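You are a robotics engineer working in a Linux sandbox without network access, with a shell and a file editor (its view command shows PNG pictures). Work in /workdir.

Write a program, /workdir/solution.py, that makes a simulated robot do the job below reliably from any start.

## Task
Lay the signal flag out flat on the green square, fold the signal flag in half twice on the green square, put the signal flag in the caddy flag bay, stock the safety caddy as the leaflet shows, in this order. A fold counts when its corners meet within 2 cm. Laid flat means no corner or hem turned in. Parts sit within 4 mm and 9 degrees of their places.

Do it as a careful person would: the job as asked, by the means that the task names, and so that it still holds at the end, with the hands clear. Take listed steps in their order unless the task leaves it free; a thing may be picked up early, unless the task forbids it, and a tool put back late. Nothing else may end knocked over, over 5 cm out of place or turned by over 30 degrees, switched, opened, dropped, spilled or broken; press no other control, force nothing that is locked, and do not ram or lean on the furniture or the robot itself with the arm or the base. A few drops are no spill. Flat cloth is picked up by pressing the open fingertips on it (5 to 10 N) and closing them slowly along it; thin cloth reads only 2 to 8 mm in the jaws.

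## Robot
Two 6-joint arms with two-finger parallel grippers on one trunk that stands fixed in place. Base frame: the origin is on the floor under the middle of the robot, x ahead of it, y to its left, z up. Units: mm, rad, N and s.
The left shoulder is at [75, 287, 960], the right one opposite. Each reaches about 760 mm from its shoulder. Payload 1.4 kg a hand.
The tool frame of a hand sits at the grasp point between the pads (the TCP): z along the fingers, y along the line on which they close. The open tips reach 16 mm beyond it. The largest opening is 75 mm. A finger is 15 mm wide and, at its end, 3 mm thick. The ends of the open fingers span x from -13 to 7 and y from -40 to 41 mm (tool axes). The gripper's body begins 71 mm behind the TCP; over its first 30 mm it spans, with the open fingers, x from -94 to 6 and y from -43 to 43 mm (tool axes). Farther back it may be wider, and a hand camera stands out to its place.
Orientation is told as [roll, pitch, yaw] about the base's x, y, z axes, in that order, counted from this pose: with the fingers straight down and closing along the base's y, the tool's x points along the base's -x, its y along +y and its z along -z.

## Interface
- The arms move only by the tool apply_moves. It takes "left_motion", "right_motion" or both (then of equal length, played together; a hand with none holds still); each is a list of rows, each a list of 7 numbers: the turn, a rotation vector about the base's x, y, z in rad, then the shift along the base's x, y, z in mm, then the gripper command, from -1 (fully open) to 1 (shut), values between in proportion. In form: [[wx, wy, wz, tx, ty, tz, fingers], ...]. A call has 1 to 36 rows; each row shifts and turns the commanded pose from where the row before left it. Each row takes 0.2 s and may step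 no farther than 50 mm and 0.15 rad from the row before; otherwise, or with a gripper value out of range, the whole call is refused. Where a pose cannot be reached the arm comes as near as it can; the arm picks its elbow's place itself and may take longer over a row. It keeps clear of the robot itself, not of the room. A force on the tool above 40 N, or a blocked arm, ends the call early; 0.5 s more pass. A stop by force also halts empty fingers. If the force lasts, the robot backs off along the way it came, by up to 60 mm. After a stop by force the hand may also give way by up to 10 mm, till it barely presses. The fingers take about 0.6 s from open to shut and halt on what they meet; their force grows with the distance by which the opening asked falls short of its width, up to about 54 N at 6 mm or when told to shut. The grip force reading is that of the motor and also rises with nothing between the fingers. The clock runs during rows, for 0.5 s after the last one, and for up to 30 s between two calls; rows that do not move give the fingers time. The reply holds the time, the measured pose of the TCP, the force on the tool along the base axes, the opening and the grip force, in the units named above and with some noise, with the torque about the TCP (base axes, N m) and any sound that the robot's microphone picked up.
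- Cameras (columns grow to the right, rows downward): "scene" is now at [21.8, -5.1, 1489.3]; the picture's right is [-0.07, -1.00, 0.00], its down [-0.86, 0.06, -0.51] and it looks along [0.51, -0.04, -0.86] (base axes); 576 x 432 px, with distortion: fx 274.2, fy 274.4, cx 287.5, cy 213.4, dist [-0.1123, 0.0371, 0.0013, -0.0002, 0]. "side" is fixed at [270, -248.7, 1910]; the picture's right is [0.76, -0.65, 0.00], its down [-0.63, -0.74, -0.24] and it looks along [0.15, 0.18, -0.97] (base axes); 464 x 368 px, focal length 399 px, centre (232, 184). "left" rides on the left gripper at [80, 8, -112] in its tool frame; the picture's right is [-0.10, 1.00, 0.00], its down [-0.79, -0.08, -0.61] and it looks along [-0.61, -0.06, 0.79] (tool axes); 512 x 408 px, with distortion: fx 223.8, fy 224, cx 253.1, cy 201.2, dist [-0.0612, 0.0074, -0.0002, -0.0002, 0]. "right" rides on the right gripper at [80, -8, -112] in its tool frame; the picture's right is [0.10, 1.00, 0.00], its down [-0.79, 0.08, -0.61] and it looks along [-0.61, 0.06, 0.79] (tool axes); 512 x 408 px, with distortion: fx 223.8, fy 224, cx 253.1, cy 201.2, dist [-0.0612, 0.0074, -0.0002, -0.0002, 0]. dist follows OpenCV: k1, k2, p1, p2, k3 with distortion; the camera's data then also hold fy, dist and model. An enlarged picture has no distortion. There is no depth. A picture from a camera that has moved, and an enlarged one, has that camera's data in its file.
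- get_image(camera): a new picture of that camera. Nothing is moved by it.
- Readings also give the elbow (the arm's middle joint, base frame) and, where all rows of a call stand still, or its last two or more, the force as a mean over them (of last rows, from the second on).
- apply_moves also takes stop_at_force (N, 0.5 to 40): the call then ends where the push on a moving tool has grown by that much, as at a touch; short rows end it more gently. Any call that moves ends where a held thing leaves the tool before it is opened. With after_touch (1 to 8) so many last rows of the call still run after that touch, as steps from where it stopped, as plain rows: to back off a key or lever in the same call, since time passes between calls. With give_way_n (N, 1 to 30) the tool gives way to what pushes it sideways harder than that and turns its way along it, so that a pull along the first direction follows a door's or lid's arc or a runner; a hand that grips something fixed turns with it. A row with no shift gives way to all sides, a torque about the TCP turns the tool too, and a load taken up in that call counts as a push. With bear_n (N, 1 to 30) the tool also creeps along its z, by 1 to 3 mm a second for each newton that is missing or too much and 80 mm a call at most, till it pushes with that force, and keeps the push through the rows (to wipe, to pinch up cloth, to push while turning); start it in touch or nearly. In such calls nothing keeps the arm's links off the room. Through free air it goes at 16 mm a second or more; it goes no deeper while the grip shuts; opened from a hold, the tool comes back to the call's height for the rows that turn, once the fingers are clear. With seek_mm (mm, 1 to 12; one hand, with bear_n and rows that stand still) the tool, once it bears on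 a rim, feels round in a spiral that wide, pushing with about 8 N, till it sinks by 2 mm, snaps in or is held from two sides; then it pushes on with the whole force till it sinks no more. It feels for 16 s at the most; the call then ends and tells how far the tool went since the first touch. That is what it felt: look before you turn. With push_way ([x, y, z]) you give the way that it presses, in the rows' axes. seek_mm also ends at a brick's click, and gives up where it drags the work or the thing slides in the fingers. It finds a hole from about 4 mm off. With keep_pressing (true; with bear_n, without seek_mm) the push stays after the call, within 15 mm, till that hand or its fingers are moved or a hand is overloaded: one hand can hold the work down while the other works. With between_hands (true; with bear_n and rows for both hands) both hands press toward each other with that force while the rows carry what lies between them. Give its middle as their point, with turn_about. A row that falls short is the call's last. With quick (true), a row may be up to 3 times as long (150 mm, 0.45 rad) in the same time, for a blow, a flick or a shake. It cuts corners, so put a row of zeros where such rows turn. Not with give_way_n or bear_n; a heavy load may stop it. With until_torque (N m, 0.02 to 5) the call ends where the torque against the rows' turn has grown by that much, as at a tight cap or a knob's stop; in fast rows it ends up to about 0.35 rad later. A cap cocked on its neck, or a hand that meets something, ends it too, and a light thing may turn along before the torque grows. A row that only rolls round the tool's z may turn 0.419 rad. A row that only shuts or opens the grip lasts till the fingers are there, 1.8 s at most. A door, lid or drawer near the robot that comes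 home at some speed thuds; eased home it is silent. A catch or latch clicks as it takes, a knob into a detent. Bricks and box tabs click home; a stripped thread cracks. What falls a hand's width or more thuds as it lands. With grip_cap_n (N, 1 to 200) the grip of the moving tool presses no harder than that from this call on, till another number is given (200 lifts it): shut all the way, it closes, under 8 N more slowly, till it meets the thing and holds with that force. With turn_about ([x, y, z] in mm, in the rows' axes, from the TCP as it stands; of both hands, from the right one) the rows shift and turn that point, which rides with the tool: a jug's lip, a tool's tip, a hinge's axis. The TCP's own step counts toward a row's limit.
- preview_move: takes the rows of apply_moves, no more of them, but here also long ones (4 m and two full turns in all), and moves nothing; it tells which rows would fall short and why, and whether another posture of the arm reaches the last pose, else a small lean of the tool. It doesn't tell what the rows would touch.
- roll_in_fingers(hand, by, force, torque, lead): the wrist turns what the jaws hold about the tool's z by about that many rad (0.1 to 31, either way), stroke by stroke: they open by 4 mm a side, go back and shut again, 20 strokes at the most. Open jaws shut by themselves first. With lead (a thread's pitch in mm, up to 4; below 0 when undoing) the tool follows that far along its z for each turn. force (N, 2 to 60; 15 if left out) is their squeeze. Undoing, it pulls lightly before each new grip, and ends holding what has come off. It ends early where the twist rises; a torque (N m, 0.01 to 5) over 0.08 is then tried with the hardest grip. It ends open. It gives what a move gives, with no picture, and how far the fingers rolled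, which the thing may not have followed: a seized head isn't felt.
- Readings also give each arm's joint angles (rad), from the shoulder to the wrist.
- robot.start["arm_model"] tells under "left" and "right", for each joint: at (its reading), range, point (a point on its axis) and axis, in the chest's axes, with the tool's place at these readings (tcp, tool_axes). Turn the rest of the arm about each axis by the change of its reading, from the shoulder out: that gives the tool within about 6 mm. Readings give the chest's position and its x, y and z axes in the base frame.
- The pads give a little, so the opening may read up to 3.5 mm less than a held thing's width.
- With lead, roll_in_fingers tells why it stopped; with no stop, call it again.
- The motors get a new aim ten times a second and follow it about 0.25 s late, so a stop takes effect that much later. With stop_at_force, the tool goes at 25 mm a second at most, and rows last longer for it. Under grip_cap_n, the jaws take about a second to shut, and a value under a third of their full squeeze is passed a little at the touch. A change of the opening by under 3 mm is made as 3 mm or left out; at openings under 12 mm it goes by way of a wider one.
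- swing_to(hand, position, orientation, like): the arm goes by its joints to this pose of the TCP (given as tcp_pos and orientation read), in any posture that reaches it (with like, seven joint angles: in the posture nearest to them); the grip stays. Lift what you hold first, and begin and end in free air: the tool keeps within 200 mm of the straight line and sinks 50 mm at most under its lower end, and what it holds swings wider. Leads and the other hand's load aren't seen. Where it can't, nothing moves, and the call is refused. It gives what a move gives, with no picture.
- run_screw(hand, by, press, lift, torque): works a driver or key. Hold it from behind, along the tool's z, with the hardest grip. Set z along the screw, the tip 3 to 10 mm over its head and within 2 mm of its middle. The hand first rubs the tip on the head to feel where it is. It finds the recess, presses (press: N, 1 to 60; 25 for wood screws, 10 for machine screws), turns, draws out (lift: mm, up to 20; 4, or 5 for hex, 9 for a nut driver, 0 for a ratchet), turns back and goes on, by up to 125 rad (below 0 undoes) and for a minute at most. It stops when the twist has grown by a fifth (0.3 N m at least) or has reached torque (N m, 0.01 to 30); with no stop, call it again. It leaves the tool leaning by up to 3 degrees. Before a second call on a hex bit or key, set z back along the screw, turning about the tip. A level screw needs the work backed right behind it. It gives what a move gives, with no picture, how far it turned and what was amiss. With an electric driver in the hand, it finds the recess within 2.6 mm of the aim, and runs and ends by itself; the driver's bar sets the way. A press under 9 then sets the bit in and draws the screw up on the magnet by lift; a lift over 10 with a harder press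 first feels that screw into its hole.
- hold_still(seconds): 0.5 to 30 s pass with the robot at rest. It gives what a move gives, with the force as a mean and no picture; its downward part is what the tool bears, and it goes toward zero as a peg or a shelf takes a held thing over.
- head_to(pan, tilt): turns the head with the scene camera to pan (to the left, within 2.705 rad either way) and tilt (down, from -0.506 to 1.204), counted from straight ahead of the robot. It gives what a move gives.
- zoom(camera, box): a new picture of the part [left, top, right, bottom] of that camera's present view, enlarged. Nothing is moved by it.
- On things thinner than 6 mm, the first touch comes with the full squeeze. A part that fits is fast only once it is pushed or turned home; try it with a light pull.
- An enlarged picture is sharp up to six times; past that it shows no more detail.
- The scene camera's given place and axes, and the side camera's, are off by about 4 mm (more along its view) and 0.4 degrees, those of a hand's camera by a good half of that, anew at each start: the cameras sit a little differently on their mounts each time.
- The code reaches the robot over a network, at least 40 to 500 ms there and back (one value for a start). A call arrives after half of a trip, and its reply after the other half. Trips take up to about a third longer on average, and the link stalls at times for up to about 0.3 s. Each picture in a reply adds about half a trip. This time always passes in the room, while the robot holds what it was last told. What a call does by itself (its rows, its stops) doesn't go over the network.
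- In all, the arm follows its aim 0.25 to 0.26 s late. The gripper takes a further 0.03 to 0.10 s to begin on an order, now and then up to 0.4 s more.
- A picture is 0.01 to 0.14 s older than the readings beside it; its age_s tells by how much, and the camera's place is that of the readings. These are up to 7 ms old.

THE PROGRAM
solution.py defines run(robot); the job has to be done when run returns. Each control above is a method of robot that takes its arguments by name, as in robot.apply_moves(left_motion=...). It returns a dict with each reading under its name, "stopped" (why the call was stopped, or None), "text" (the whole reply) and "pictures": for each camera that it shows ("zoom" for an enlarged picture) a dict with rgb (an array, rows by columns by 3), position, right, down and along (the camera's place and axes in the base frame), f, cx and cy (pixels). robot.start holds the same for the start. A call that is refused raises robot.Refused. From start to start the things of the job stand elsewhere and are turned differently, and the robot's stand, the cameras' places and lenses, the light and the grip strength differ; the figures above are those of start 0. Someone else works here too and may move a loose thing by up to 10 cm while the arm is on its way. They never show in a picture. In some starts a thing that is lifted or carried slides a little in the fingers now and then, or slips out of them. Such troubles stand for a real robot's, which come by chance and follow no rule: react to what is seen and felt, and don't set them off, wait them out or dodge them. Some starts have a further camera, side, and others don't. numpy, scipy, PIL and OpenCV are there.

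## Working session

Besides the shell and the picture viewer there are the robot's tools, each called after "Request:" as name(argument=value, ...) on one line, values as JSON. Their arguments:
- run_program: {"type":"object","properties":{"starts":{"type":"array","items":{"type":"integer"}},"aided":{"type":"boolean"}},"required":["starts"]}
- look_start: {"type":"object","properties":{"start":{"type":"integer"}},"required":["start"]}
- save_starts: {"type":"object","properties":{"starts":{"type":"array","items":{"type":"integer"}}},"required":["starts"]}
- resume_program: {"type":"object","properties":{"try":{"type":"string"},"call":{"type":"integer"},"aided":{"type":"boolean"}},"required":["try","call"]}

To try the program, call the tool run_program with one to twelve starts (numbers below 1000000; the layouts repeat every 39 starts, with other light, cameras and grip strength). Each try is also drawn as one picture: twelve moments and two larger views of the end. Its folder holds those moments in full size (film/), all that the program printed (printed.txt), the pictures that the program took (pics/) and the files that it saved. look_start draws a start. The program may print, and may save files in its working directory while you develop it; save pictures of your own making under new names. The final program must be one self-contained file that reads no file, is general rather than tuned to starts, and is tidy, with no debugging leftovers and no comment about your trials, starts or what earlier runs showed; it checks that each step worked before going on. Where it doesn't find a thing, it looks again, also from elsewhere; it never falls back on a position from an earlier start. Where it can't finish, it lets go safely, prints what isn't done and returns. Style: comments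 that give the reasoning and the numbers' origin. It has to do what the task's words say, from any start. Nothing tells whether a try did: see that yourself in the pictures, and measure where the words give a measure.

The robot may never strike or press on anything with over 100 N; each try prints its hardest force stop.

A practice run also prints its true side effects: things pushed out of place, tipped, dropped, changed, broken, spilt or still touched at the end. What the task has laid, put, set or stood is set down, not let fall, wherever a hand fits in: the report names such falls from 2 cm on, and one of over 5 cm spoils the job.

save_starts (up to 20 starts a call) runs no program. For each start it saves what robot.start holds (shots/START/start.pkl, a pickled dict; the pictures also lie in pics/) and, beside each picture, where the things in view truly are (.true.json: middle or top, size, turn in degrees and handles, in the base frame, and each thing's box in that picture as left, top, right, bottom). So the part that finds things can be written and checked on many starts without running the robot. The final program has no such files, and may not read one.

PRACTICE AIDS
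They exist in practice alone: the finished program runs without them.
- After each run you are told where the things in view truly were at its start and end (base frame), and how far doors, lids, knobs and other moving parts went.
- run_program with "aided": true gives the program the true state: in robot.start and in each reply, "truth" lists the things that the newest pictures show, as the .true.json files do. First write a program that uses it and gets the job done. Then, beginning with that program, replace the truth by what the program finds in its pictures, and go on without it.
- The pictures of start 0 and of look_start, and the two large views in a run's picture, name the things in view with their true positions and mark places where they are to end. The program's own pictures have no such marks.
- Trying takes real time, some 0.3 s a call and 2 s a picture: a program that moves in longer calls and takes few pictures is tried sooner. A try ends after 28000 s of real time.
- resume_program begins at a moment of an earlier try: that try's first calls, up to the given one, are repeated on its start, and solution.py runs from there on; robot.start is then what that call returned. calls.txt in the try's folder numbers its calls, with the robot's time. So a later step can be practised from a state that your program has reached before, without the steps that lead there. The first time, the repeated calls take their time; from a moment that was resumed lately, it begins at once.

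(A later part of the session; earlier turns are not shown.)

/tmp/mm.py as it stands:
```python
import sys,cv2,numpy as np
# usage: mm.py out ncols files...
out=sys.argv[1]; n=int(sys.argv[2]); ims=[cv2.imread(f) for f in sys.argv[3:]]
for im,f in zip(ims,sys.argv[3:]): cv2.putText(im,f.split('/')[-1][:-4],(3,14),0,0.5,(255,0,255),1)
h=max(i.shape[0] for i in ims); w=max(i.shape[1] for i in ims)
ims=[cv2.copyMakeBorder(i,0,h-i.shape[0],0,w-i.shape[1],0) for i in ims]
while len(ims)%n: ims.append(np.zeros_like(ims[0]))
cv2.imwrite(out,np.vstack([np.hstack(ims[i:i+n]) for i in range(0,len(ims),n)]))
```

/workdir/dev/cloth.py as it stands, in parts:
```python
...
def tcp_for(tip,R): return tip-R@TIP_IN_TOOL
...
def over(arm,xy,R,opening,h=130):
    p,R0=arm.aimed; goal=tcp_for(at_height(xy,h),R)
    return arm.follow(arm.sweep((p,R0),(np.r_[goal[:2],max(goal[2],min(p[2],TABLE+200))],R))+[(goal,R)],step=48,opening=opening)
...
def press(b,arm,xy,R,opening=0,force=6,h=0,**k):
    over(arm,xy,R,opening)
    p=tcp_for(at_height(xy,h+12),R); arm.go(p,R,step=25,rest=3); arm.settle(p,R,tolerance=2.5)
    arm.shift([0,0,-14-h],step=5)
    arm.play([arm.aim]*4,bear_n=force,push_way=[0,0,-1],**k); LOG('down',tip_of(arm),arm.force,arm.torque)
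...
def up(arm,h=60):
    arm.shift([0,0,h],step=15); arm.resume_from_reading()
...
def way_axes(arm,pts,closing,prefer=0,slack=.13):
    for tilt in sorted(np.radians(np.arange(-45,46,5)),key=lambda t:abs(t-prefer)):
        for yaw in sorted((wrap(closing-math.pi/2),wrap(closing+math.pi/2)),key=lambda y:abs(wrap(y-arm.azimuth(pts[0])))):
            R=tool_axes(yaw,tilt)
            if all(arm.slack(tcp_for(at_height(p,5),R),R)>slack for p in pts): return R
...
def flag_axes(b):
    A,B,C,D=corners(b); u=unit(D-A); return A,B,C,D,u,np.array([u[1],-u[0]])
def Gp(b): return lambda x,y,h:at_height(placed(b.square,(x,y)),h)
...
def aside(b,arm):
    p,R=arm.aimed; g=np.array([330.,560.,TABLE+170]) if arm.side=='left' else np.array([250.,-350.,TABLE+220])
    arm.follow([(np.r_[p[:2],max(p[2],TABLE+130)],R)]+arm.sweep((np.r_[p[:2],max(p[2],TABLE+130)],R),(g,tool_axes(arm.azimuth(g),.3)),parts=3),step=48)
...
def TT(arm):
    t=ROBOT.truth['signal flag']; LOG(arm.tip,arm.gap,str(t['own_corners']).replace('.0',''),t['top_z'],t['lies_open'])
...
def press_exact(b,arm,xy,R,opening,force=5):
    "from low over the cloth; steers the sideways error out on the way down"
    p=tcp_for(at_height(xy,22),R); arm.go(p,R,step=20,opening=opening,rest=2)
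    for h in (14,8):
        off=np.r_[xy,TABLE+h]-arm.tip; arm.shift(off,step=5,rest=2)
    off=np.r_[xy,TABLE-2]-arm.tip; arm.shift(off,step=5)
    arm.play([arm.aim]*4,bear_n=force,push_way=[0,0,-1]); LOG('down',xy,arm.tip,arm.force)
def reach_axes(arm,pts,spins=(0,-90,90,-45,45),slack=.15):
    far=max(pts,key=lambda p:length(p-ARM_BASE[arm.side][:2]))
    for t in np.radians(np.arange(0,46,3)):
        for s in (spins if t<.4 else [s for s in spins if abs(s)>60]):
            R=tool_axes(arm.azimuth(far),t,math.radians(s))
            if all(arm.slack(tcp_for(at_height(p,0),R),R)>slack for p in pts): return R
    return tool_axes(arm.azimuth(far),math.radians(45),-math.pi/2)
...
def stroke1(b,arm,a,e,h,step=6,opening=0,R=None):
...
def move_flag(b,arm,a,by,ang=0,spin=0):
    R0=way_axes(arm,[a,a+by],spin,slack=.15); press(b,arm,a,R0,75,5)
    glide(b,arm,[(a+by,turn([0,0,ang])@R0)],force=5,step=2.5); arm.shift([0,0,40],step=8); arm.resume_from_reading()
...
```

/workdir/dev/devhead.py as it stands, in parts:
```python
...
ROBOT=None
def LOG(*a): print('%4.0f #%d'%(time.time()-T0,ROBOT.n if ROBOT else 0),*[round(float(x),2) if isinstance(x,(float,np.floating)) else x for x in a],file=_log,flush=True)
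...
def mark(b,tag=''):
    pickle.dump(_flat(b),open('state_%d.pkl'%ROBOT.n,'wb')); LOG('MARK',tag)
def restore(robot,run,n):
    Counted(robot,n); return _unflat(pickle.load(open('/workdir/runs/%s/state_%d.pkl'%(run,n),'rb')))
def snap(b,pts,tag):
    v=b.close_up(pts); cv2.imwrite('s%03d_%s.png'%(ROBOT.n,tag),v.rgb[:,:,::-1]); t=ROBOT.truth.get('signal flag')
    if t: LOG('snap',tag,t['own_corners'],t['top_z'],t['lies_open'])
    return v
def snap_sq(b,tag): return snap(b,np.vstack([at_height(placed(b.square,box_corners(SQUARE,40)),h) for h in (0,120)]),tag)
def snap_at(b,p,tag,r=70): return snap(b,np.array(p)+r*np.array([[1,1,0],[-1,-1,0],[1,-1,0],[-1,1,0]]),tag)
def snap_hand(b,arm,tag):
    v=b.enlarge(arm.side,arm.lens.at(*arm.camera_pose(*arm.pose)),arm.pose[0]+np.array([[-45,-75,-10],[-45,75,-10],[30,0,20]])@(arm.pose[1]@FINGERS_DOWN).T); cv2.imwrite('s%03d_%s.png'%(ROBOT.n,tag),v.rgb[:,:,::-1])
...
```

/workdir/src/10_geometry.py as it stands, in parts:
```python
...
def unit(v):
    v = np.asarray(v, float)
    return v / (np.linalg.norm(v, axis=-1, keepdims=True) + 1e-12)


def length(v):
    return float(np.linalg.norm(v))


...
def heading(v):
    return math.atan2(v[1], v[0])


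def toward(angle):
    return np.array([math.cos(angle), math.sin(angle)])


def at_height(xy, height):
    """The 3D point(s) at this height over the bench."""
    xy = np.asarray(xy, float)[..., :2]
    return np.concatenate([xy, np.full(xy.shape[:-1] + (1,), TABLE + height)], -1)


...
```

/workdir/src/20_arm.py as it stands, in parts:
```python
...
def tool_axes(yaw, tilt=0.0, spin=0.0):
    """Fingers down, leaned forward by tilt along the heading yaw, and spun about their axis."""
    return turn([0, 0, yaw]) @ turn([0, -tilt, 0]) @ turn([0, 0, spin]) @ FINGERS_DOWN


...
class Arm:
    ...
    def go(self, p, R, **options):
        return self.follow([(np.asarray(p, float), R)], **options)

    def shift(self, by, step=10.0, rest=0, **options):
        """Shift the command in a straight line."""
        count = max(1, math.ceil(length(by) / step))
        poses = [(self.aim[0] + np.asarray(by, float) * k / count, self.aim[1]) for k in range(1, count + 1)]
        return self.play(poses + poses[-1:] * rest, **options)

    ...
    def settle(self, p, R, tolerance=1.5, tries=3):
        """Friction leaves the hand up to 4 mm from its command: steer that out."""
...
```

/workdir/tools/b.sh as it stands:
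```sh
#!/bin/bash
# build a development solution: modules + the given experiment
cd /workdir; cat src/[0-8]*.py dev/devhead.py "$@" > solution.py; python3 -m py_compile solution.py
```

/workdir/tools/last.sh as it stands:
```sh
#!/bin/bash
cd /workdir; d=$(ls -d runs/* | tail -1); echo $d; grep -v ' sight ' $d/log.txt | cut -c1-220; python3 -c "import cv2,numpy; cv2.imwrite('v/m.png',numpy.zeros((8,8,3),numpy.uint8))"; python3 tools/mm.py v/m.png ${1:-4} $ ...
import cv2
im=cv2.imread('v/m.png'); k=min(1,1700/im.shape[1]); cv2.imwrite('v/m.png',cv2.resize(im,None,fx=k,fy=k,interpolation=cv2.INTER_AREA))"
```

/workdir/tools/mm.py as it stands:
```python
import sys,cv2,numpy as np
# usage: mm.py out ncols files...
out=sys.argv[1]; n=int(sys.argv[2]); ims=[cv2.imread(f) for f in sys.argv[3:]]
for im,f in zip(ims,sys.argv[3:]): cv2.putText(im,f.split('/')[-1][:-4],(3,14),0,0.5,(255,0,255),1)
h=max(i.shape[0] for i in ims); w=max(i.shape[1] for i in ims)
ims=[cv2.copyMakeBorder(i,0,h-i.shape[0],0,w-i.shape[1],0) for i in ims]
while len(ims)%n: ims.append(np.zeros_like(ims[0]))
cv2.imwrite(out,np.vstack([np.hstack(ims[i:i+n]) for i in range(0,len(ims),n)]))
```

```bash
cd /workdir; tools/last.sh 4
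```

```text
runs/061_start0
  69 #205 snap start [[337.0, 554.0, 740.0], [370.0, 305.0, 740.0], [670.0, 352.0, 741.0], [640.0, 594.0, 740.0]] 760.0 0.84
  77 #209 in [354.73 262.12 740.77] [ 0.5 -0.3  2.1]
  81 #210 in [371.03 267.18 746.97] [-0.5  0.1 -3.3]
  87 #211 in [387.61 268.43 743.37] [-0.4 -0.4  0.9]
  89 #212 [387.61 268.43 743.37] 0.0 [[337, 554, 740], [370, 305, 741], [670, 352, 741], [640, 594, 740]] 757.0 0.84
  89 #212 MARK 
  96 #214 [394.16 272.14 761.76] 0.0 [[337, 554, 740], [370, 305, 740], [670, 352, 741], [640, 594, 740]] 760.0 0.84
  98 #216 [405.93 268.48 769.44] 0.0 [[337, 554, 740], [370, 305, 740], [670, 352, 741], [640, 594, 740]] 760.0 0.84
 101 #218 [420.5  258.31 771.32] 0.0 [[337, 554, 740], [370, 305, 740], [670, 352, 741], [640, 594, 740]] 760.0 0.84
 102 #220 [437.72 245.08 768.38] 0.0 [[337, 554, 740], [370, 305, 740], [670, 352, 741], [640, 594, 740]] 760.0 0.84
 104 #222 [455.13 229.32 762.91] 0.0 [[337, 554, 740], [370, 305, 740], [670, 352, 741], [640, 594, 740]] 760.0 0.84
 106 #224 [478.38 211.03 760.09] 0.0 [[337, 554, 740], [370, 305, 740], [670, 352, 741], [640, 594, 740]] 760.0 0.84
 111 #227 snap end [[337.0, 554.0, 740.0], [370.0, 305.0, 740.0], [670.0, 352.0, 741.0], [640.0, 594.0, 740.0]] 760.0 0.84
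 111 #227 MARK 
```

View /workdir/v/m.png

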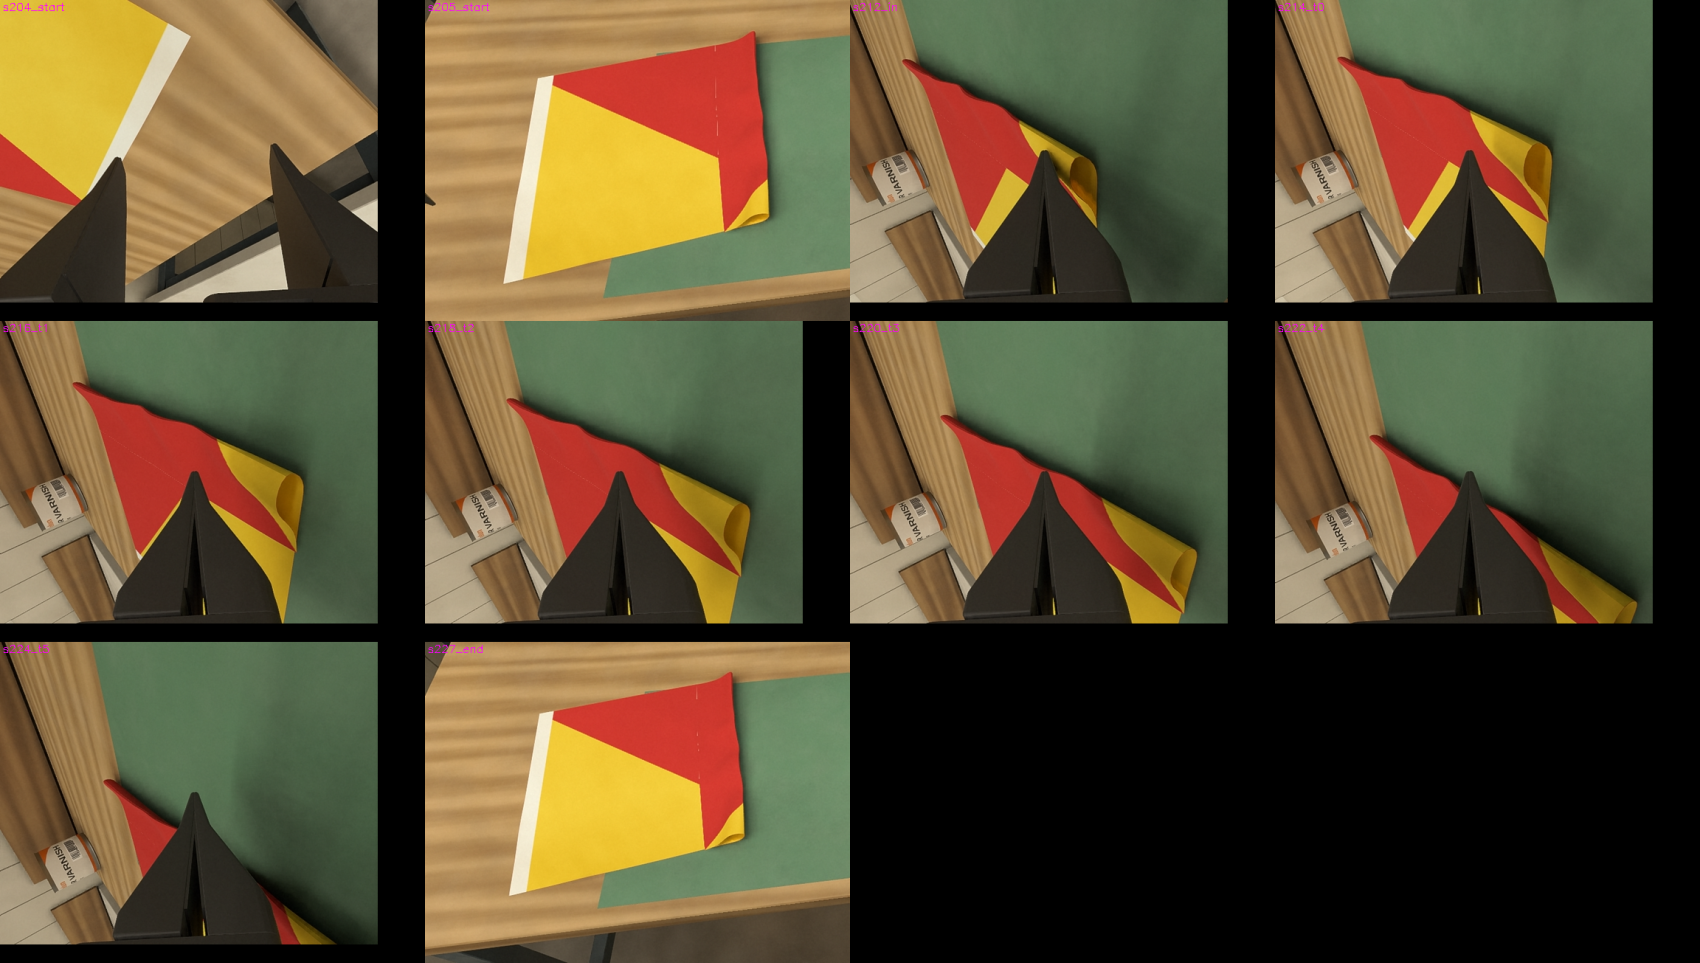

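```bash
cd /workdir; cat >> dev/cloth.py <<'E'
def hook_in(b,arm,edge,head,tilt=50,spin=90,depth=18,h=2,opening=0):
    R=tool_axes(head,math.radians(tilt),math.radians(spin)); d=toward(head)
    xy=edge-d*30
    over(arm,xy+d*12,R,opening,h=110)
    p=tcp_for(at_height(xy,h+8),R); arm.go(p,R,step=25,rest=2); arm.settle(p,R,tolerance=2)
    for k,g in ((-24,.8),(-16,.6),(-8,.6),(2,.6),(depth,.5)):
        goal=at_height(edge+k*d,h); off=goal-arm.tip; off[2]*=g; arm.shift(off,step=4,rest=1); LOG('in',arm.tip,arm.force)
    return R
E
cat > dev/e51.py <<'E'
def run(robot):
    b=restore(robot,'060_start0',203); L,R=b.left,b.right; G=Gp(b)
    snap_at(b,at_height([500,400],0),'start',r=200)
    A,B,C,D,u,v=flag_axes(b); hd=heading(u)
    e=B+53*v
    Rk=hook_in(b,L,e,hd,h=0); snap_hand(b,L,'in'); TT(L); mark(b)
    last=np.array([18,0,0])
    for k,now in enumerate(np.array(((26,0,8),(38,3,16),(52,12,20),(66,26,18),(80,44,13),(100,66,10)))):
        du,dv,dh=now-last; last=now; L.shift(np.r_[du*u+dv*v,dh],step=5); snap_hand(b,L,'t%d'%k); TT(L)
    L.shift(np.r_[-20*u,70],step=10)
    aside(b,L);  snap_at(b,at_height(A+[150,-180],0),'end',r=220); mark(b)
E
tools/b.sh dev/cloth.py dev/e51.py
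```

```text
(no output)
```

Request:
resume_program(try="060_start0", call=203, aided=true)

```text
start 0: the program ran to its end; ended at 434 s after 26 calls; force stops 0; side effects: none; picture: runs/062_start0/film.png
truly, at the start (base frame, mm): signal flag middle [485.0, 176.0, 743.0], its own corners [[326.0, 320.0, 740.0], [334.0, 25.0, 740.0], [550.0, 239.0, 741.0], [629.0, 351.0, 740.0]], 74% lying open; green square top [485.0, 215.0, 740.0], turned -90.0 degrees; caddy flag bay top [437.0, -135.0, 744.0], turned -90.0 degrees; signal horn middle [485.0, -342.0, 804.0], turned 43.0 degrees; flashlight middle [572.0, -547.0, 797.0], turned 57.0 degrees; spare plug tube middle [487.0, -420.0, 790.0], turned -137.0 degrees; shear pin tube middle [365.0, -455.0, 775.0], turned -53.0 degrees; large bung middle [425.0, -474.0, 782.0], turned 18.0 degrees; medium bung middle [553.0, -440.0, 776.0], turned -125.0 degrees; small bung middle [420.0, -359.0, 770.0], turned -109.0 degrees; patch tub middle [360.0, -324.0, 778.0], turned -177.0 degrees; safety caddy middle [500.0, -135.0, 760.0], turned -90.0 degrees
truly, at the end (base frame, mm): signal flag middle [511.0, 400.0, 741.0], its own corners [[337.0, 554.0, 740.0], [370.0, 305.0, 740.0], [670.0, 352.0, 741.0], [640.0, 594.0, 740.0]], 84% lying open; green square top [485.0, 215.0, 740.0], turned -90.0 degrees; caddy flag bay top [437.0, -135.0, 744.0], turned -90.0 degrees; signal horn middle [485.0, -342.0, 804.0], turned 43.0 degrees; flashlight middle [572.0, -547.0, 797.0], turned 57.0 degrees; spare plug tube middle [487.0, -420.0, 790.0], turned -137.0 degrees; shear pin tube middle [365.0, -455.0, 775.0], turned -53.0 degrees; large bung middle [425.0, -474.0, 782.0], turned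 18.0 degrees; medium bung middle [553.0, -440.0, 776.0], turned -125.0 degrees; small bung middle [420.0, -359.0, 770.0], turned -109.0 degrees; patch tub middle [360.0, -324.0, 778.0], turned -177.0 degrees
```

```bash
cd /workdir; tools/last.sh 3
```

```text
runs/062_start0
   1 #204 snap start [[337.0, 554.0, 740.0], [370.0, 305.0, 740.0], [670.0, 352.0, 741.0], [640.0, 594.0, 740.0]] 760.0 0.84
   8 #209 in [346.09 254.16 739.69] [ 1.3 -0.7  1.9]
   9 #210 in [363.1  249.79 751.42] [-0.8  0.3 -2.3]
  12 #211 in [352.75 254.49 732.68] [ 1.  -0.5  2.6]
  15 #212 in [382.67 252.81 751.09] [-0.7  0.1 -1.7]
  18 #213 in [385.54 257.31 743.65] [-0.4 -0.7  2. ]
  19 #214 [385.54 257.31 743.65] 0.0 [[337, 554, 740], [370, 305, 740], [670, 352, 741], [640, 594, 740]] 758.0 0.84
  19 #214 MARK 
  26 #216 [395.89 258.33 754.46] 0.0 [[337, 554, 740], [370, 305, 740], [670, 352, 741], [640, 594, 740]] 760.0 0.84
  29 #218 [409.14 257.92 762.69] 0.0 [[337, 554, 740], [370, 305, 740], [670, 352, 741], [640, 594, 740]] 760.0 0.84
  32 #220 [423.58 248.4  765.83] 0.0 [[337, 554, 740], [370, 305, 740], [670, 352, 741], [640, 594, 740]] 760.0 0.84
  34 #222 [440.26 235.31 766.09] 0.0 [[337, 554, 740], [370, 305, 740], [670, 352, 741], [640, 594, 740]] 760.0 0.84
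  36 #224 [457.6  219.74 760.44] 0.0 [[337, 554, 740], [370, 305, 740], [670, 352, 741], [640, 594, 740]] 760.0 0.84
  39 #226 [479.6  200.95 757.9 ] 0.0 [[337, 554, 740], [370, 305, 740], [670, 352, 741], [640, 594, 740]] 760.0 0.84
  44 #229 snap end [[337.0, 554.0, 740.0], [370.0, 305.0, 740.0], [670.0, 352.0, 741.0], [640.0, 594.0, 740.0]] 760.0 0.84
  44 #229 MARK 
```

View /workdir/v/m.png

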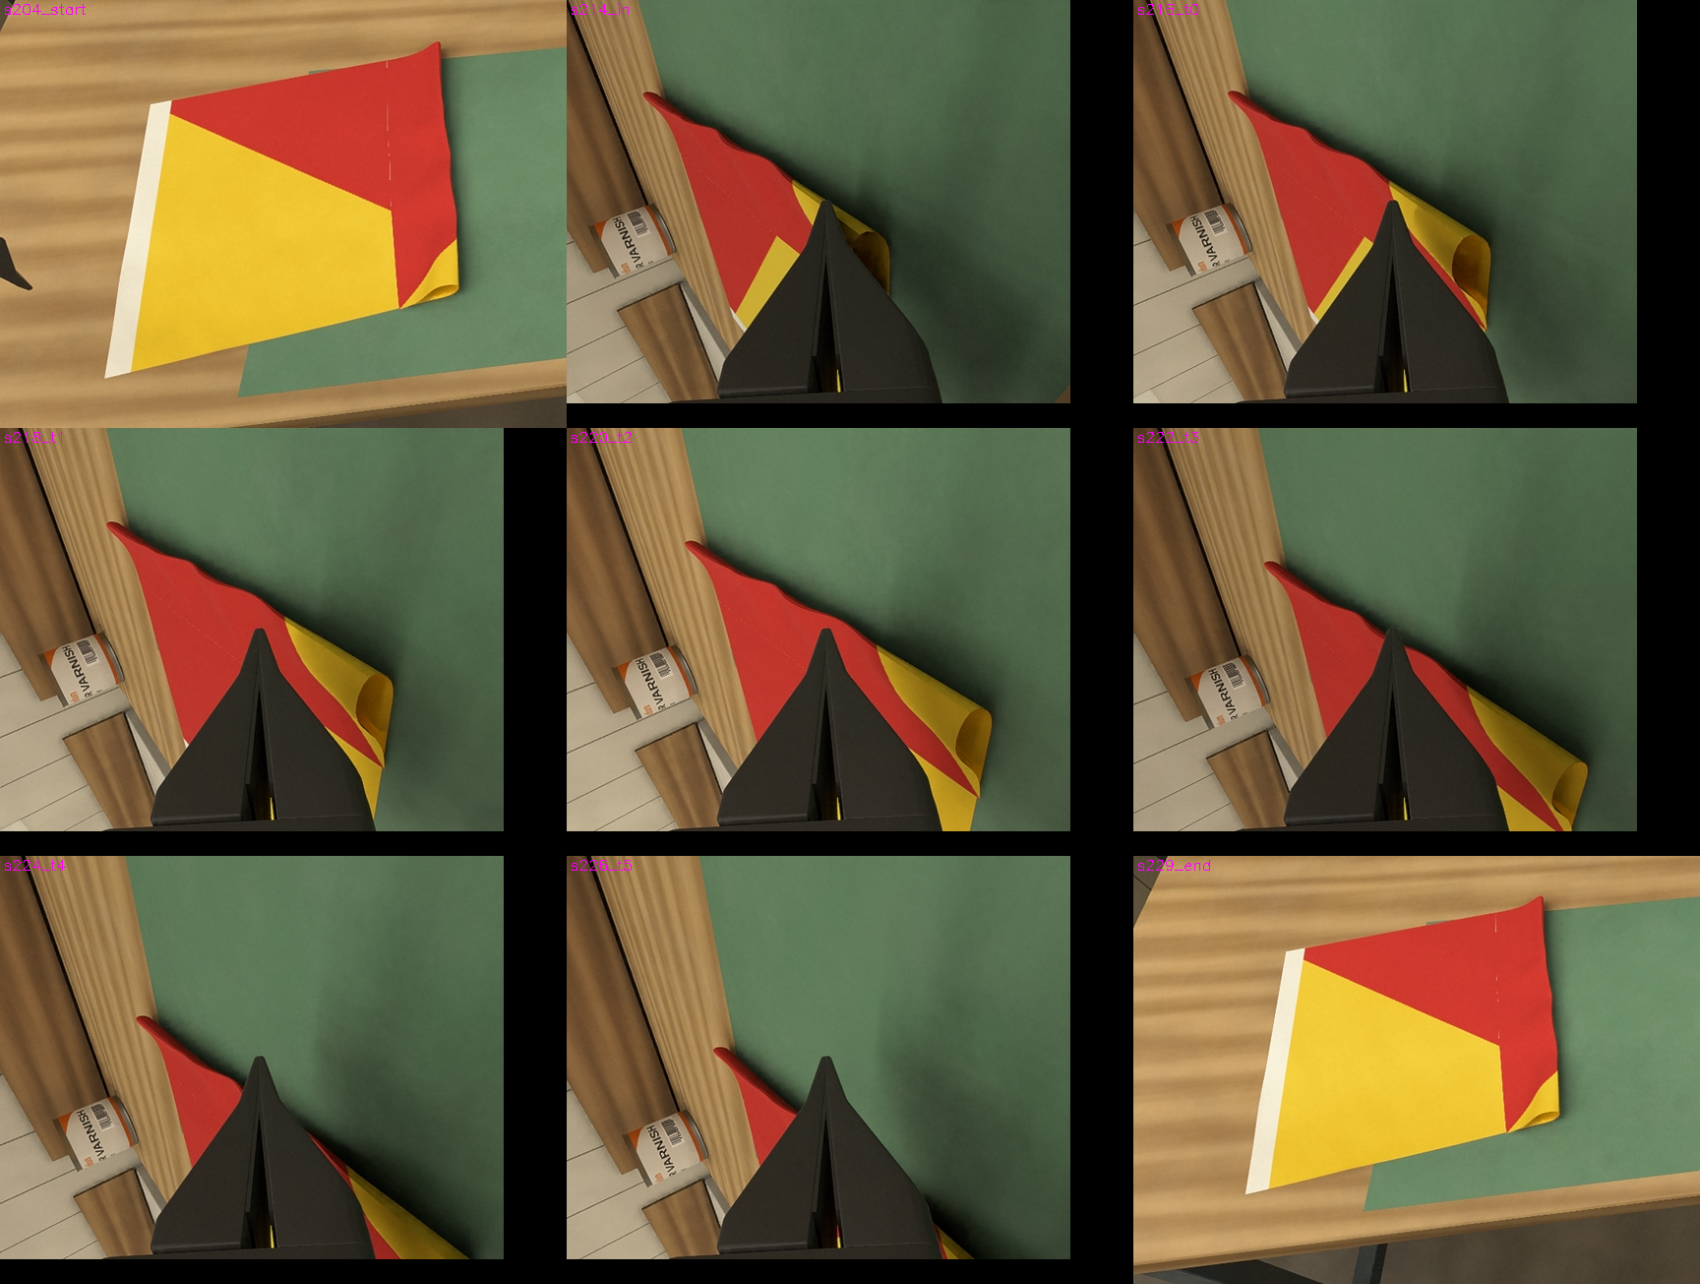

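```bash
cd /workdir; cat > dev/e52.py <<'E'
def run(robot):
    b=restore(robot,'057_start0',192); L,R=b.left,b.right; G=Gp(b); snap_sq(b,'start')
    A,B,C,D,u,v=flag_axes(b); hd=heading(u); wB=(B-A)@v
    a=A+140*u+45*v; RL=way_axes(L,[a],hd,slack=.15); press(b,L,a,RL,75,6,keep_pressing=True)
    f=(B+C)/2-10*u+12*v; RR=way_axes(R,[f,f+120*v],hd,slack=.15); LOG('R',RR[:,2])
    over(R,f,RR,75,h=130); press_exact(b,R,f,RR,75,force=2); snap_hand(b,R,'down'); TT(R); mark(b)
    for k in range(5):
        R.shift(np.r_[22*v,0],step=4,bear_n=2,push_way=[0,0,-1]); LOG(R.force); snap_hand(b,R,'t%d'%k); TT(R)
    R.shift(np.r_[10*v,25],step=5); snap_hand(b,R,'up'); up(R); up(L)
    aside(b,L); aside(b,R); snap_sq(b,'end'); mark(b)
E
tools/b.sh dev/cloth.py dev/e52.py
```

```text
(no output)
```

Request:
resume_program(try="057_start0", call=192, aided=true)

```text
start 0: the program crashed; ended at 381 s after 6 calls; force stops 0; side effects: signal flag is still touched; picture: runs/063_start0/film.png
truly, at the start (base frame, mm): signal flag middle [485.0, 176.0, 743.0], its own corners [[326.0, 320.0, 740.0], [334.0, 25.0, 740.0], [550.0, 239.0, 741.0], [629.0, 351.0, 740.0]], 74% lying open; green square top [485.0, 215.0, 740.0], turned -90.0 degrees; caddy flag bay top [437.0, -135.0, 744.0], turned -90.0 degrees; signal horn middle [485.0, -342.0, 804.0], turned 43.0 degrees; flashlight middle [572.0, -547.0, 797.0], turned 57.0 degrees; spare plug tube middle [487.0, -420.0, 790.0], turned -137.0 degrees; shear pin tube middle [365.0, -455.0, 775.0], turned -53.0 degrees; large bung middle [425.0, -474.0, 782.0], turned 18.0 degrees; medium bung middle [553.0, -440.0, 776.0], turned -125.0 degrees; small bung middle [420.0, -359.0, 770.0], turned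 -109.0 degrees; patch tub middle [360.0, -324.0, 778.0], turned -177.0 degrees; safety caddy middle [500.0, -135.0, 760.0], turned -90.0 degrees
truly, at the end (base frame, mm): signal flag middle [473.0, 266.0, 741.0], its own corners [[300.0, 421.0, 740.0], [332.0, 172.0, 740.0], [631.0, 218.0, 741.0], [603.0, 460.0, 740.0]], 84% lying open; green square top [485.0, 215.0, 740.0], turned -90.0 degrees; caddy flag bay top [437.0, -135.0, 744.0], turned -90.0 degrees; signal horn middle [485.0, -342.0, 804.0], turned 43.0 degrees; flashlight middle [572.0, -547.0, 797.0], turned 57.0 degrees; spare plug tube middle [487.0, -420.0, 790.0], turned -137.0 degrees; shear pin tube middle [365.0, -455.0, 775.0], turned -53.0 degrees; large bung middle [425.0, -474.0, 782.0], turned 18.0 degrees; medium bung middle [553.0, -440.0, 776.0], turned -125.0 degrees; small bung middle [420.0, -359.0, 770.0], turned -109.0 degrees; patch tub middle [360.0, -324.0, 778.0], turned -177.0 degrees
Traceback (most recent call last):
  File "solution.py", line 1091, in run
    f=(B+C)/2-10*u+12*v; RR=way_axes(R,[f,f+120*v],hd,slack=.15); LOG('R',RR[:,2])
                                                                          ~~^^^^^
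TypeError: 'NoneType' object is not subscriptable
```

```bash
cd /workdir; tools/last.sh 3
```

```text
runs/063_start0
   1 #193 snap start [[300.0, 421.0, 740.0], [332.0, 172.0, 740.0], [631.0, 218.0, 741.0], [603.0, 460.0, 740.0]] 760.0 0.84
  12 #198 down [435.48 396.36 735.38] [-0.38  0.69  6.53] [ 0.05  0.31 -0.04]
```

View /workdir/v/m.png

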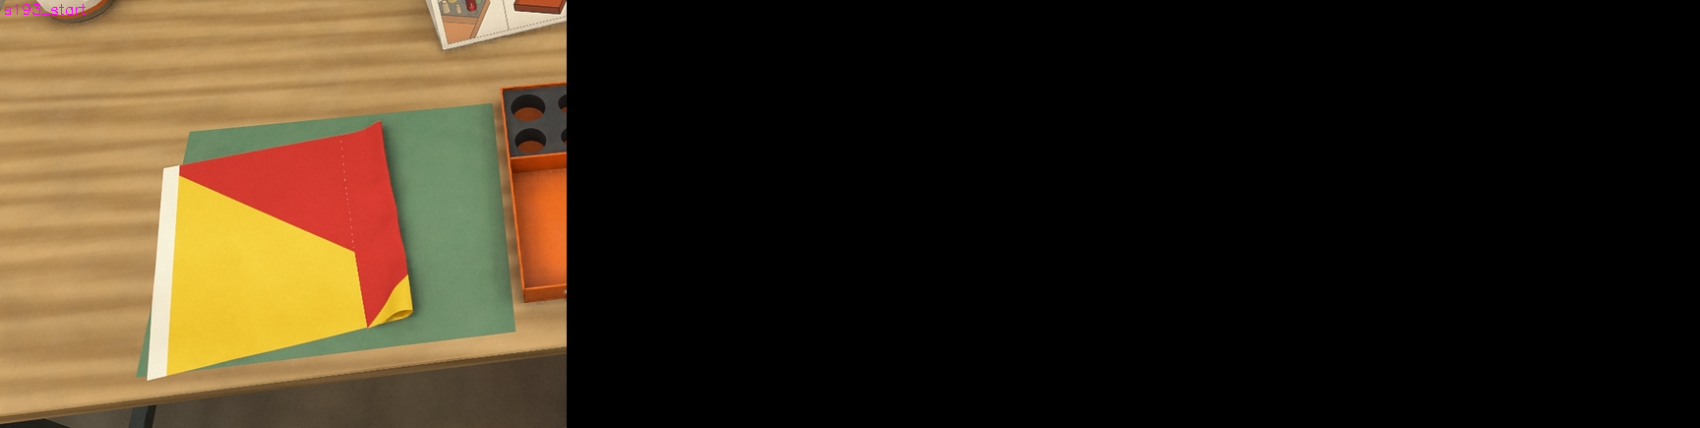

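```bash
cd /workdir; cat > dev/e52.py <<'E'
def run(robot):
    b=restore(robot,'057_start0',192); L,R=b.left,b.right; G=Gp(b); snap_sq(b,'start')
    A,B,C,D,u,v=flag_axes(b); hd=heading(u); wB=(B-A)@v
    move_flag(b,L,A+150*u+150*v,np.array([-35,-30]),0,math.pi/2); snap_sq(b,'moved'); mark(b)
    A,B,C,D,u,v=flag_axes(b); hd=heading(u); wB=(B-A)@v
    a=A+150*u+45*v; RL=way_axes(L,[a],hd,slack=.15); press(b,L,a,RL,75,6,keep_pressing=True)
    f=(B+C)/2+10*v; RR=reach_axes(R,[f,f+120*v],spins=(-90,90)); LOG('R',RR[:,2])
    over(R,f,RR,0,h=130); press_exact(b,R,f,RR,0,force=2); snap_hand(b,R,'down'); TT(R); mark(b)
    for k in range(5):
        R.shift(np.r_[20*v,0],step=4,bear_n=2,push_way=[0,0,-1]); LOG(R.force); snap_hand(b,R,'t%d'%k); TT(R)
    R.shift(np.r_[5*v,25],step=5); snap_hand(b,R,'up'); up(R); up(L)
    aside(b,L); aside(b,R); snap_sq(b,'end'); mark(b)
E
tools/b.sh dev/cloth.py dev/e52.py
```

```text
(no output)
```

Request:
resume_program(try="057_start0", call=192, aided=true)

```text
start 0: the program ran to its end; ended at 438 s after 39 calls; force stops 0; side effects: none; picture: runs/064_start0/film.png
truly, at the start (base frame, mm): signal flag middle [485.0, 176.0, 743.0], its own corners [[326.0, 320.0, 740.0], [334.0, 25.0, 740.0], [550.0, 239.0, 741.0], [629.0, 351.0, 740.0]], 74% lying open; green square top [485.0, 215.0, 740.0], turned -90.0 degrees; caddy flag bay top [437.0, -135.0, 744.0], turned -90.0 degrees; signal horn middle [485.0, -342.0, 804.0], turned 43.0 degrees; flashlight middle [572.0, -547.0, 797.0], turned 57.0 degrees; spare plug tube middle [487.0, -420.0, 790.0], turned -137.0 degrees; shear pin tube middle [365.0, -455.0, 775.0], turned -53.0 degrees; large bung middle [425.0, -474.0, 782.0], turned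 18.0 degrees; medium bung middle [553.0, -440.0, 776.0], turned -125.0 degrees; small bung middle [420.0, -359.0, 770.0], turned -109.0 degrees; patch tub middle [360.0, -324.0, 778.0], turned -177.0 degrees; safety caddy middle [500.0, -135.0, 760.0], turned -90.0 degrees
truly, at the end (base frame, mm): signal flag middle [439.0, 232.0, 743.0], its own corners [[272.0, 384.0, 740.0], [420.0, 199.0, 741.0], [524.0, 193.0, 742.0], [528.0, 424.0, 740.0]], 68% lying open; green square top [485.0, 215.0, 740.0], turned -90.0 degrees; caddy flag bay top [437.0, -135.0, 744.0], turned -90.0 degrees; signal horn middle [485.0, -342.0, 804.0], turned 43.0 degrees; flashlight middle [572.0, -547.0, 797.0], turned 57.0 degrees; spare plug tube middle [487.0, -420.0, 790.0], turned -137.0 degrees; shear pin tube middle [365.0, -455.0, 775.0], turned -53.0 degrees; large bung middle [425.0, -474.0, 782.0], turned 18.0 degrees; medium bung middle [553.0, -440.0, 776.0], turned -125.0 degrees; small bung middle [420.0, -359.0, 770.0], turned -109.0 degrees; patch tub middle [360.0, -324.0, 778.0], turned -177.0 degrees; safety caddy middle [500.0, -135.0, 760.0], turned -90.0 degrees
```

```bash
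cd /workdir; tools/last.sh 4
```

```text
runs/064_start0
   1 #193 snap start [[300.0, 421.0, 740.0], [332.0, 172.0, 740.0], [631.0, 218.0, 741.0], [603.0, 460.0, 740.0]] 760.0 0.84
  11 #198 down [459.36 294.04 735.41] [-1.32  0.95  4.73] [-0.23 -0.05  0.02]
  25 #199 glide [427.64 266.73 736.26] [4.3 1.9 6.4] None
  29 #201 snap moved [[269.0, 395.0, 740.0], [300.0, 146.0, 740.0], [600.0, 191.0, 741.0], [572.0, 432.0, 740.0]] 760.0 0.84
  29 #201 MARK 
  40 #207 down [416.86 369.67 735.72] [0.21 0.9  6.64] [ 0.06  0.39 -0.1 ]
  40 #207 R [ 0.2   0.24 -0.95]
  93 #213 down [445.09 160.5 ] [445.93 162.71 740.94] [-0.62 -0.49  2.95]
  94 #214 [445.93 162.71 740.94] 0.0 [[269, 395, 740], [300, 148, 740], [599, 194, 741], [572, 433, 740]] 760.0 0.83
  94 #214 MARK 
 103 #215 [2.5 4.3 1.8]
 106 #216 [450.23 151.65 741.74] 0.0 [[270, 378, 743], [320, 164, 741], [592, 198, 741], [537, 435, 740]] 771.0 0.73
 116 #217 [2.7 3.9 3. ]
 118 #218 [454.01 135.22 741.37] 0.0 [[270, 375, 748], [334, 182, 741], [582, 203, 741], [535, 434, 740]] 773.0 0.7
 128 #219 [2.5 4.4 2.9]
 130 #220 [457.22 115.46 741.07] 0.0 [[270, 375, 747], [365, 196, 741], [565, 205, 741], [527, 429, 740]] 772.0 0.67
 139 #221 [2.7 4.4 2.5]
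 141 #222 [460.03  96.94 740.84] 0.0 [[271, 376, 743], [381, 189, 744], [546, 192, 745], [519, 427, 740]] 766.0 0.68
 149 #223 [1.7 3.9 3.5]
 151 #224 [462.42  76.28 740.63] 0.0 [[272, 378, 740], [423, 194, 744], [511, 185, 749], [521, 423, 740]] 775.0 0.67
 186 #231 snap end [[272.0, 384.0, 740.0], [420.0, 199.0, 741.0], [524.0, 193.0, 742.0], [528.0, 424.0, 740.0]] 770.0 0.68
 186 #231 MARK 
```

View /workdir/v/m.png

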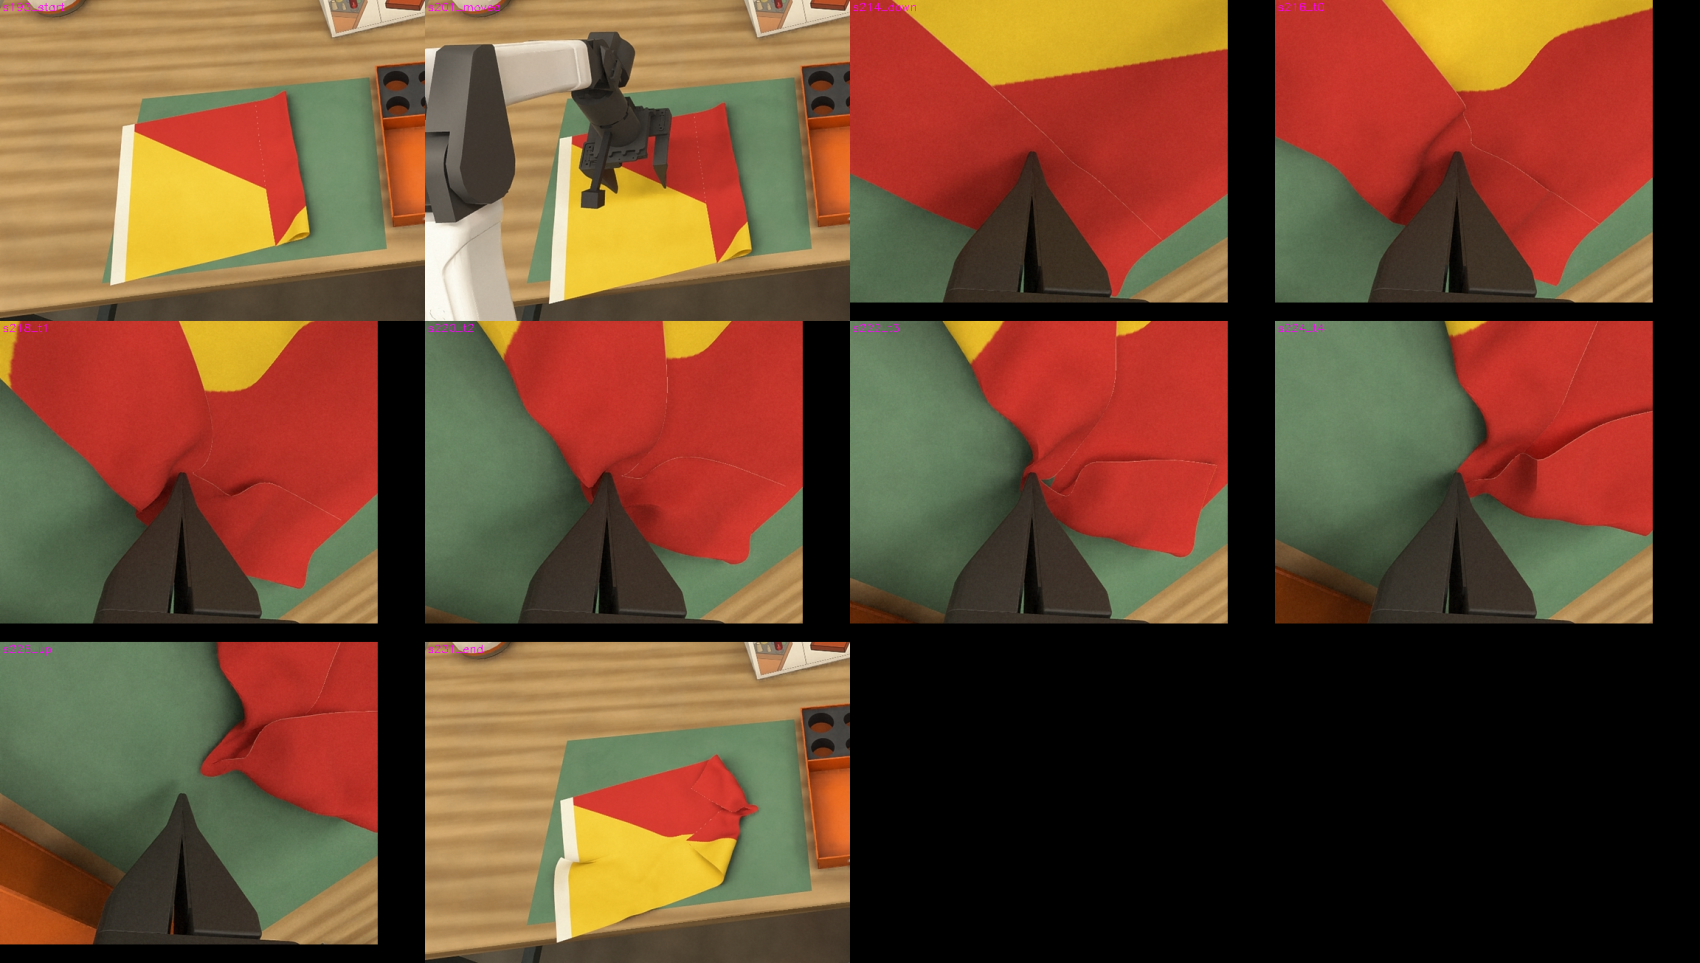

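```bash
cd /workdir; cat >> dev/cloth.py <<'E'
def fold_line(b):
    "ends of the fold (near/fly end, far end), outward normal, depth of C"
    A,B,C,D,u,v=flag_axes(b); C0=A+305*u+381*v; n=unit(C0-C); m=(C+C0)/2; dep=length(C0-C)/2
    far=C0-v*dep/(n@v); l=dep/max(n@u,1e-3)
    near=C0-u*l if l<305 else A+381*v-v*(dep-305*(n@u))/(n@v)
    return near,far,n,dep,math.degrees(math.atan2(n@u,n@v)),l
def FL(b,tag=''):
    near,far,n,dep,ang,l=fold_line(b); A,B,C,D,u,v=flag_axes(b); t=ROBOT.truth['signal flag']
    LOG('fold',tag,'depth',dep,'angle',ang,'fly leg',l,'B',(B-A)@u,(B-A)@v,t['own_corners'][1][2],'Cz',t['own_corners'][2][2],'top',t['top_z'],'open',t['lies_open'])
E
cat > dev/e53.py <<'E'
def run(robot):
    b=restore(robot,'009_start0',38); L,R=b.left,b.right; G=Gp(b); snap_sq(b,'start'); FL(b)
    A,B,C,D,u,v=flag_axes(b)
    move_flag(b,L,A+130*u+110*v,np.array([-25,130]),0,math.pi/2); aside(b,L); snap_sq(b,'moved'); FL(b); mark(b)
    for k,(s,h) in enumerate(((.12,4),(.12,3),(.3,4),(.15,3),(.4,4),(.2,3))):
        near,far,n,dep,ang,l=fold_line(b); f=near+s*(far-near)
        stroke1(b,L,f-50*n,f+60*n,h); snap_sq(b,'k%d'%k); FL(b); mark(b)
    aside(b,L); snap_sq(b,'end'); mark(b)
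E
sed -i "s/    if t: LOG('snap',tag,t\['own_corners'\],t\['top_z'\],t\['lies_open'\])/    if t: LOG('snap',tag,str(t['own_corners']).replace('.0','').replace(' ',''),t['top_z'],t['lies_open'])/" dev/devhead.py
sed -i "s/grep -v ' sight '/grep -v -e ' sight ' -e 'MARK \$'/" tools/last.sh
tools/b.sh dev/cloth.py dev/e53.py
```

```text
(no output)
```

Request:
resume_program(try="009_start0", call=38, aided=true)

```text
start 0: the program ran to its end; ended at 181 s after 60 calls; force stops 0; side effects: none; picture: runs/065_start0/film.png
truly, at the start (base frame, mm): signal flag middle [485.0, 176.0, 743.0], its own corners [[326.0, 320.0, 740.0], [334.0, 25.0, 740.0], [550.0, 239.0, 741.0], [629.0, 351.0, 740.0]], 74% lying open; green square top [485.0, 215.0, 740.0], turned -90.0 degrees; caddy flag bay top [437.0, -135.0, 744.0], turned -90.0 degrees; signal horn middle [485.0, -342.0, 804.0], turned 43.0 degrees; flashlight middle [572.0, -547.0, 797.0], turned 57.0 degrees; spare plug tube middle [487.0, -420.0, 790.0], turned -137.0 degrees; shear pin tube middle [365.0, -455.0, 775.0], turned -53.0 degrees; large bung middle [425.0, -474.0, 782.0], turned 18.0 degrees; medium bung middle [553.0, -440.0, 776.0], turned -125.0 degrees; small bung middle [420.0, -359.0, 770.0], turned -109.0 degrees; patch tub middle [360.0, -324.0, 778.0], turned -177.0 degrees; safety caddy middle [500.0, -135.0, 760.0], turned -90.0 degrees
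truly, at the end (base frame, mm): signal flag middle [466.0, 269.0, 744.0], its own corners [[284.0, 388.0, 740.0], [375.0, 95.0, 749.0], [489.0, 320.0, 741.0], [570.0, 473.0, 740.0]], 74% lying open; green square top [485.0, 215.0, 740.0], turned -90.0 degrees; caddy flag bay top [437.0, -135.0, 744.0], turned -90.0 degrees; signal horn middle [485.0, -342.0, 804.0], turned 43.0 degrees; flashlight middle [572.0, -547.0, 797.0], turned 57.0 degrees; spare plug tube middle [487.0, -420.0, 790.0], turned -137.0 degrees; shear pin tube middle [365.0, -455.0, 775.0], turned -53.0 degrees; large bung middle [425.0, -474.0, 782.0], turned 18.0 degrees; medium bung middle [553.0, -440.0, 776.0], turned -125.0 degrees; small bung middle [420.0, -359.0, 770.0], turned -109.0 degrees; patch tub middle [360.0, -324.0, 778.0], turned -177.0 degrees
```

```bash
cd /workdir; tools/last.sh 5; ls runs/$(ls runs | tail -1) | grep state
```

```text
runs/065_start0
   1 #39 snap start [[326,320,740],[334,25,740],[550,239,741],[629,351,740]] 769.0 0.74
   1 #39 fold  depth 145.99 angle 18.04 fly leg 471.46 B -22.07 294.28 740.0 Cz 741.0 top 769.0 open 0.74
  10 #43 down [458.99 225.58 735.86] [0.52 0.26 4.79] [-0.23 -0.07 -0.01]
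  44 #45 glide [431.68 353.45 735.91] [-2.8 -1.1  2.3] None
  51 #48 snap moved [[302,445,740],[309,150,740],[522,368,741],[596,478,740]] 765.0 0.72
  51 #48 fold  depth 147.8 angle 18.74 fly leg 460.1 B -25.95 293.94 740.0 Cz 741.0 top 765.0 open 0.72
  76 #54 stroke [346.07 181.45] [393.63  82.27] [8.47 4.66 2.95 4.01]
  78 #56 snap k0 [[299,441,740],[329,127,759],[511,362,741],[593,479,740]] 767.0 0.73
  78 #56 fold  depth 147.38 angle 20.84 fly leg 414.23 B -10.5 315.26 759.0 Cz 741.0 top 767.0 open 0.73
  97 #62 stroke [347.2  168.08] [399.99  71.57] [8.26 1.82 3.33 3.78]
  98 #64 snap k1 [[299,440,740],[333,122,758],[509,361,741],[593,479,740]] 768.0 0.73
  98 #64 fold  depth 147.61 angle 21.29 fly leg 406.48 B -8.11 319.71 758.0 Cz 741.0 top 768.0 open 0.73
 128 #70 stroke [399.39 194.25] [453.26  98.34] [10.15  2.93  4.26  4.95]
 129 #72 snap k2 [[291,415,740],[347,110,750],[495,339,741],[581,474,740]] 773.0 0.74
 129 #72 fold  depth 145.89 angle 24.34 fly leg 354.01 B -5.93 310.04 750.0 Cz 741.0 top 773.0 open 0.74
 153 #78 stroke [368.06 134.59] [433.2   45.96] [8.63 1.5  4.66 3.48]
 154 #80 snap k3 [[287,406,740],[357,99,749],[493,337,741],[576,474,740]] 772.0 0.74
 154 #80 fold  depth 146.26 angle 24.28 fly leg 355.71 B -2.18 314.87 749.0 Cz 741.0 top 772.0 open 0.74
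 179 #86 stroke [438.44 180.44] [506.15  93.75] [10.13  4.75  2.54  5.17]
 181 #88 snap k4 [[285,391,740],[371,92,748],[489,319,741],[571,473,740]] 772.0 0.75
 181 #88 fold  depth 143.08 angle 26.74 fly leg 318.03 B 0.26 311.12 748.0 Cz 741.0 top 772.0 open 0.75
 197 #94 stroke [398.68 115.68] [474.    35.51] [7.29 3.02 3.84 2.85]
 198 #96 snap k5 [[284,388,740],[375,95,749],[489,320,741],[570,473,740]] 772.0 0.74
 198 #96 fold  depth 143.71 angle 26.42 fly leg 323.04 B 3.76 306.78 749.0 Cz 741.0 top 772.0 open 0.74
 202 #98 snap end [[284,388,740],[375,95,749],[489,320,741],[570,473,740]] 772.0 0.74
state_48.pkl
state_56.pkl
state_64.pkl
state_72.pkl
state_80.pkl
state_88.pkl
state_96.pkl
state_98.pkl
```

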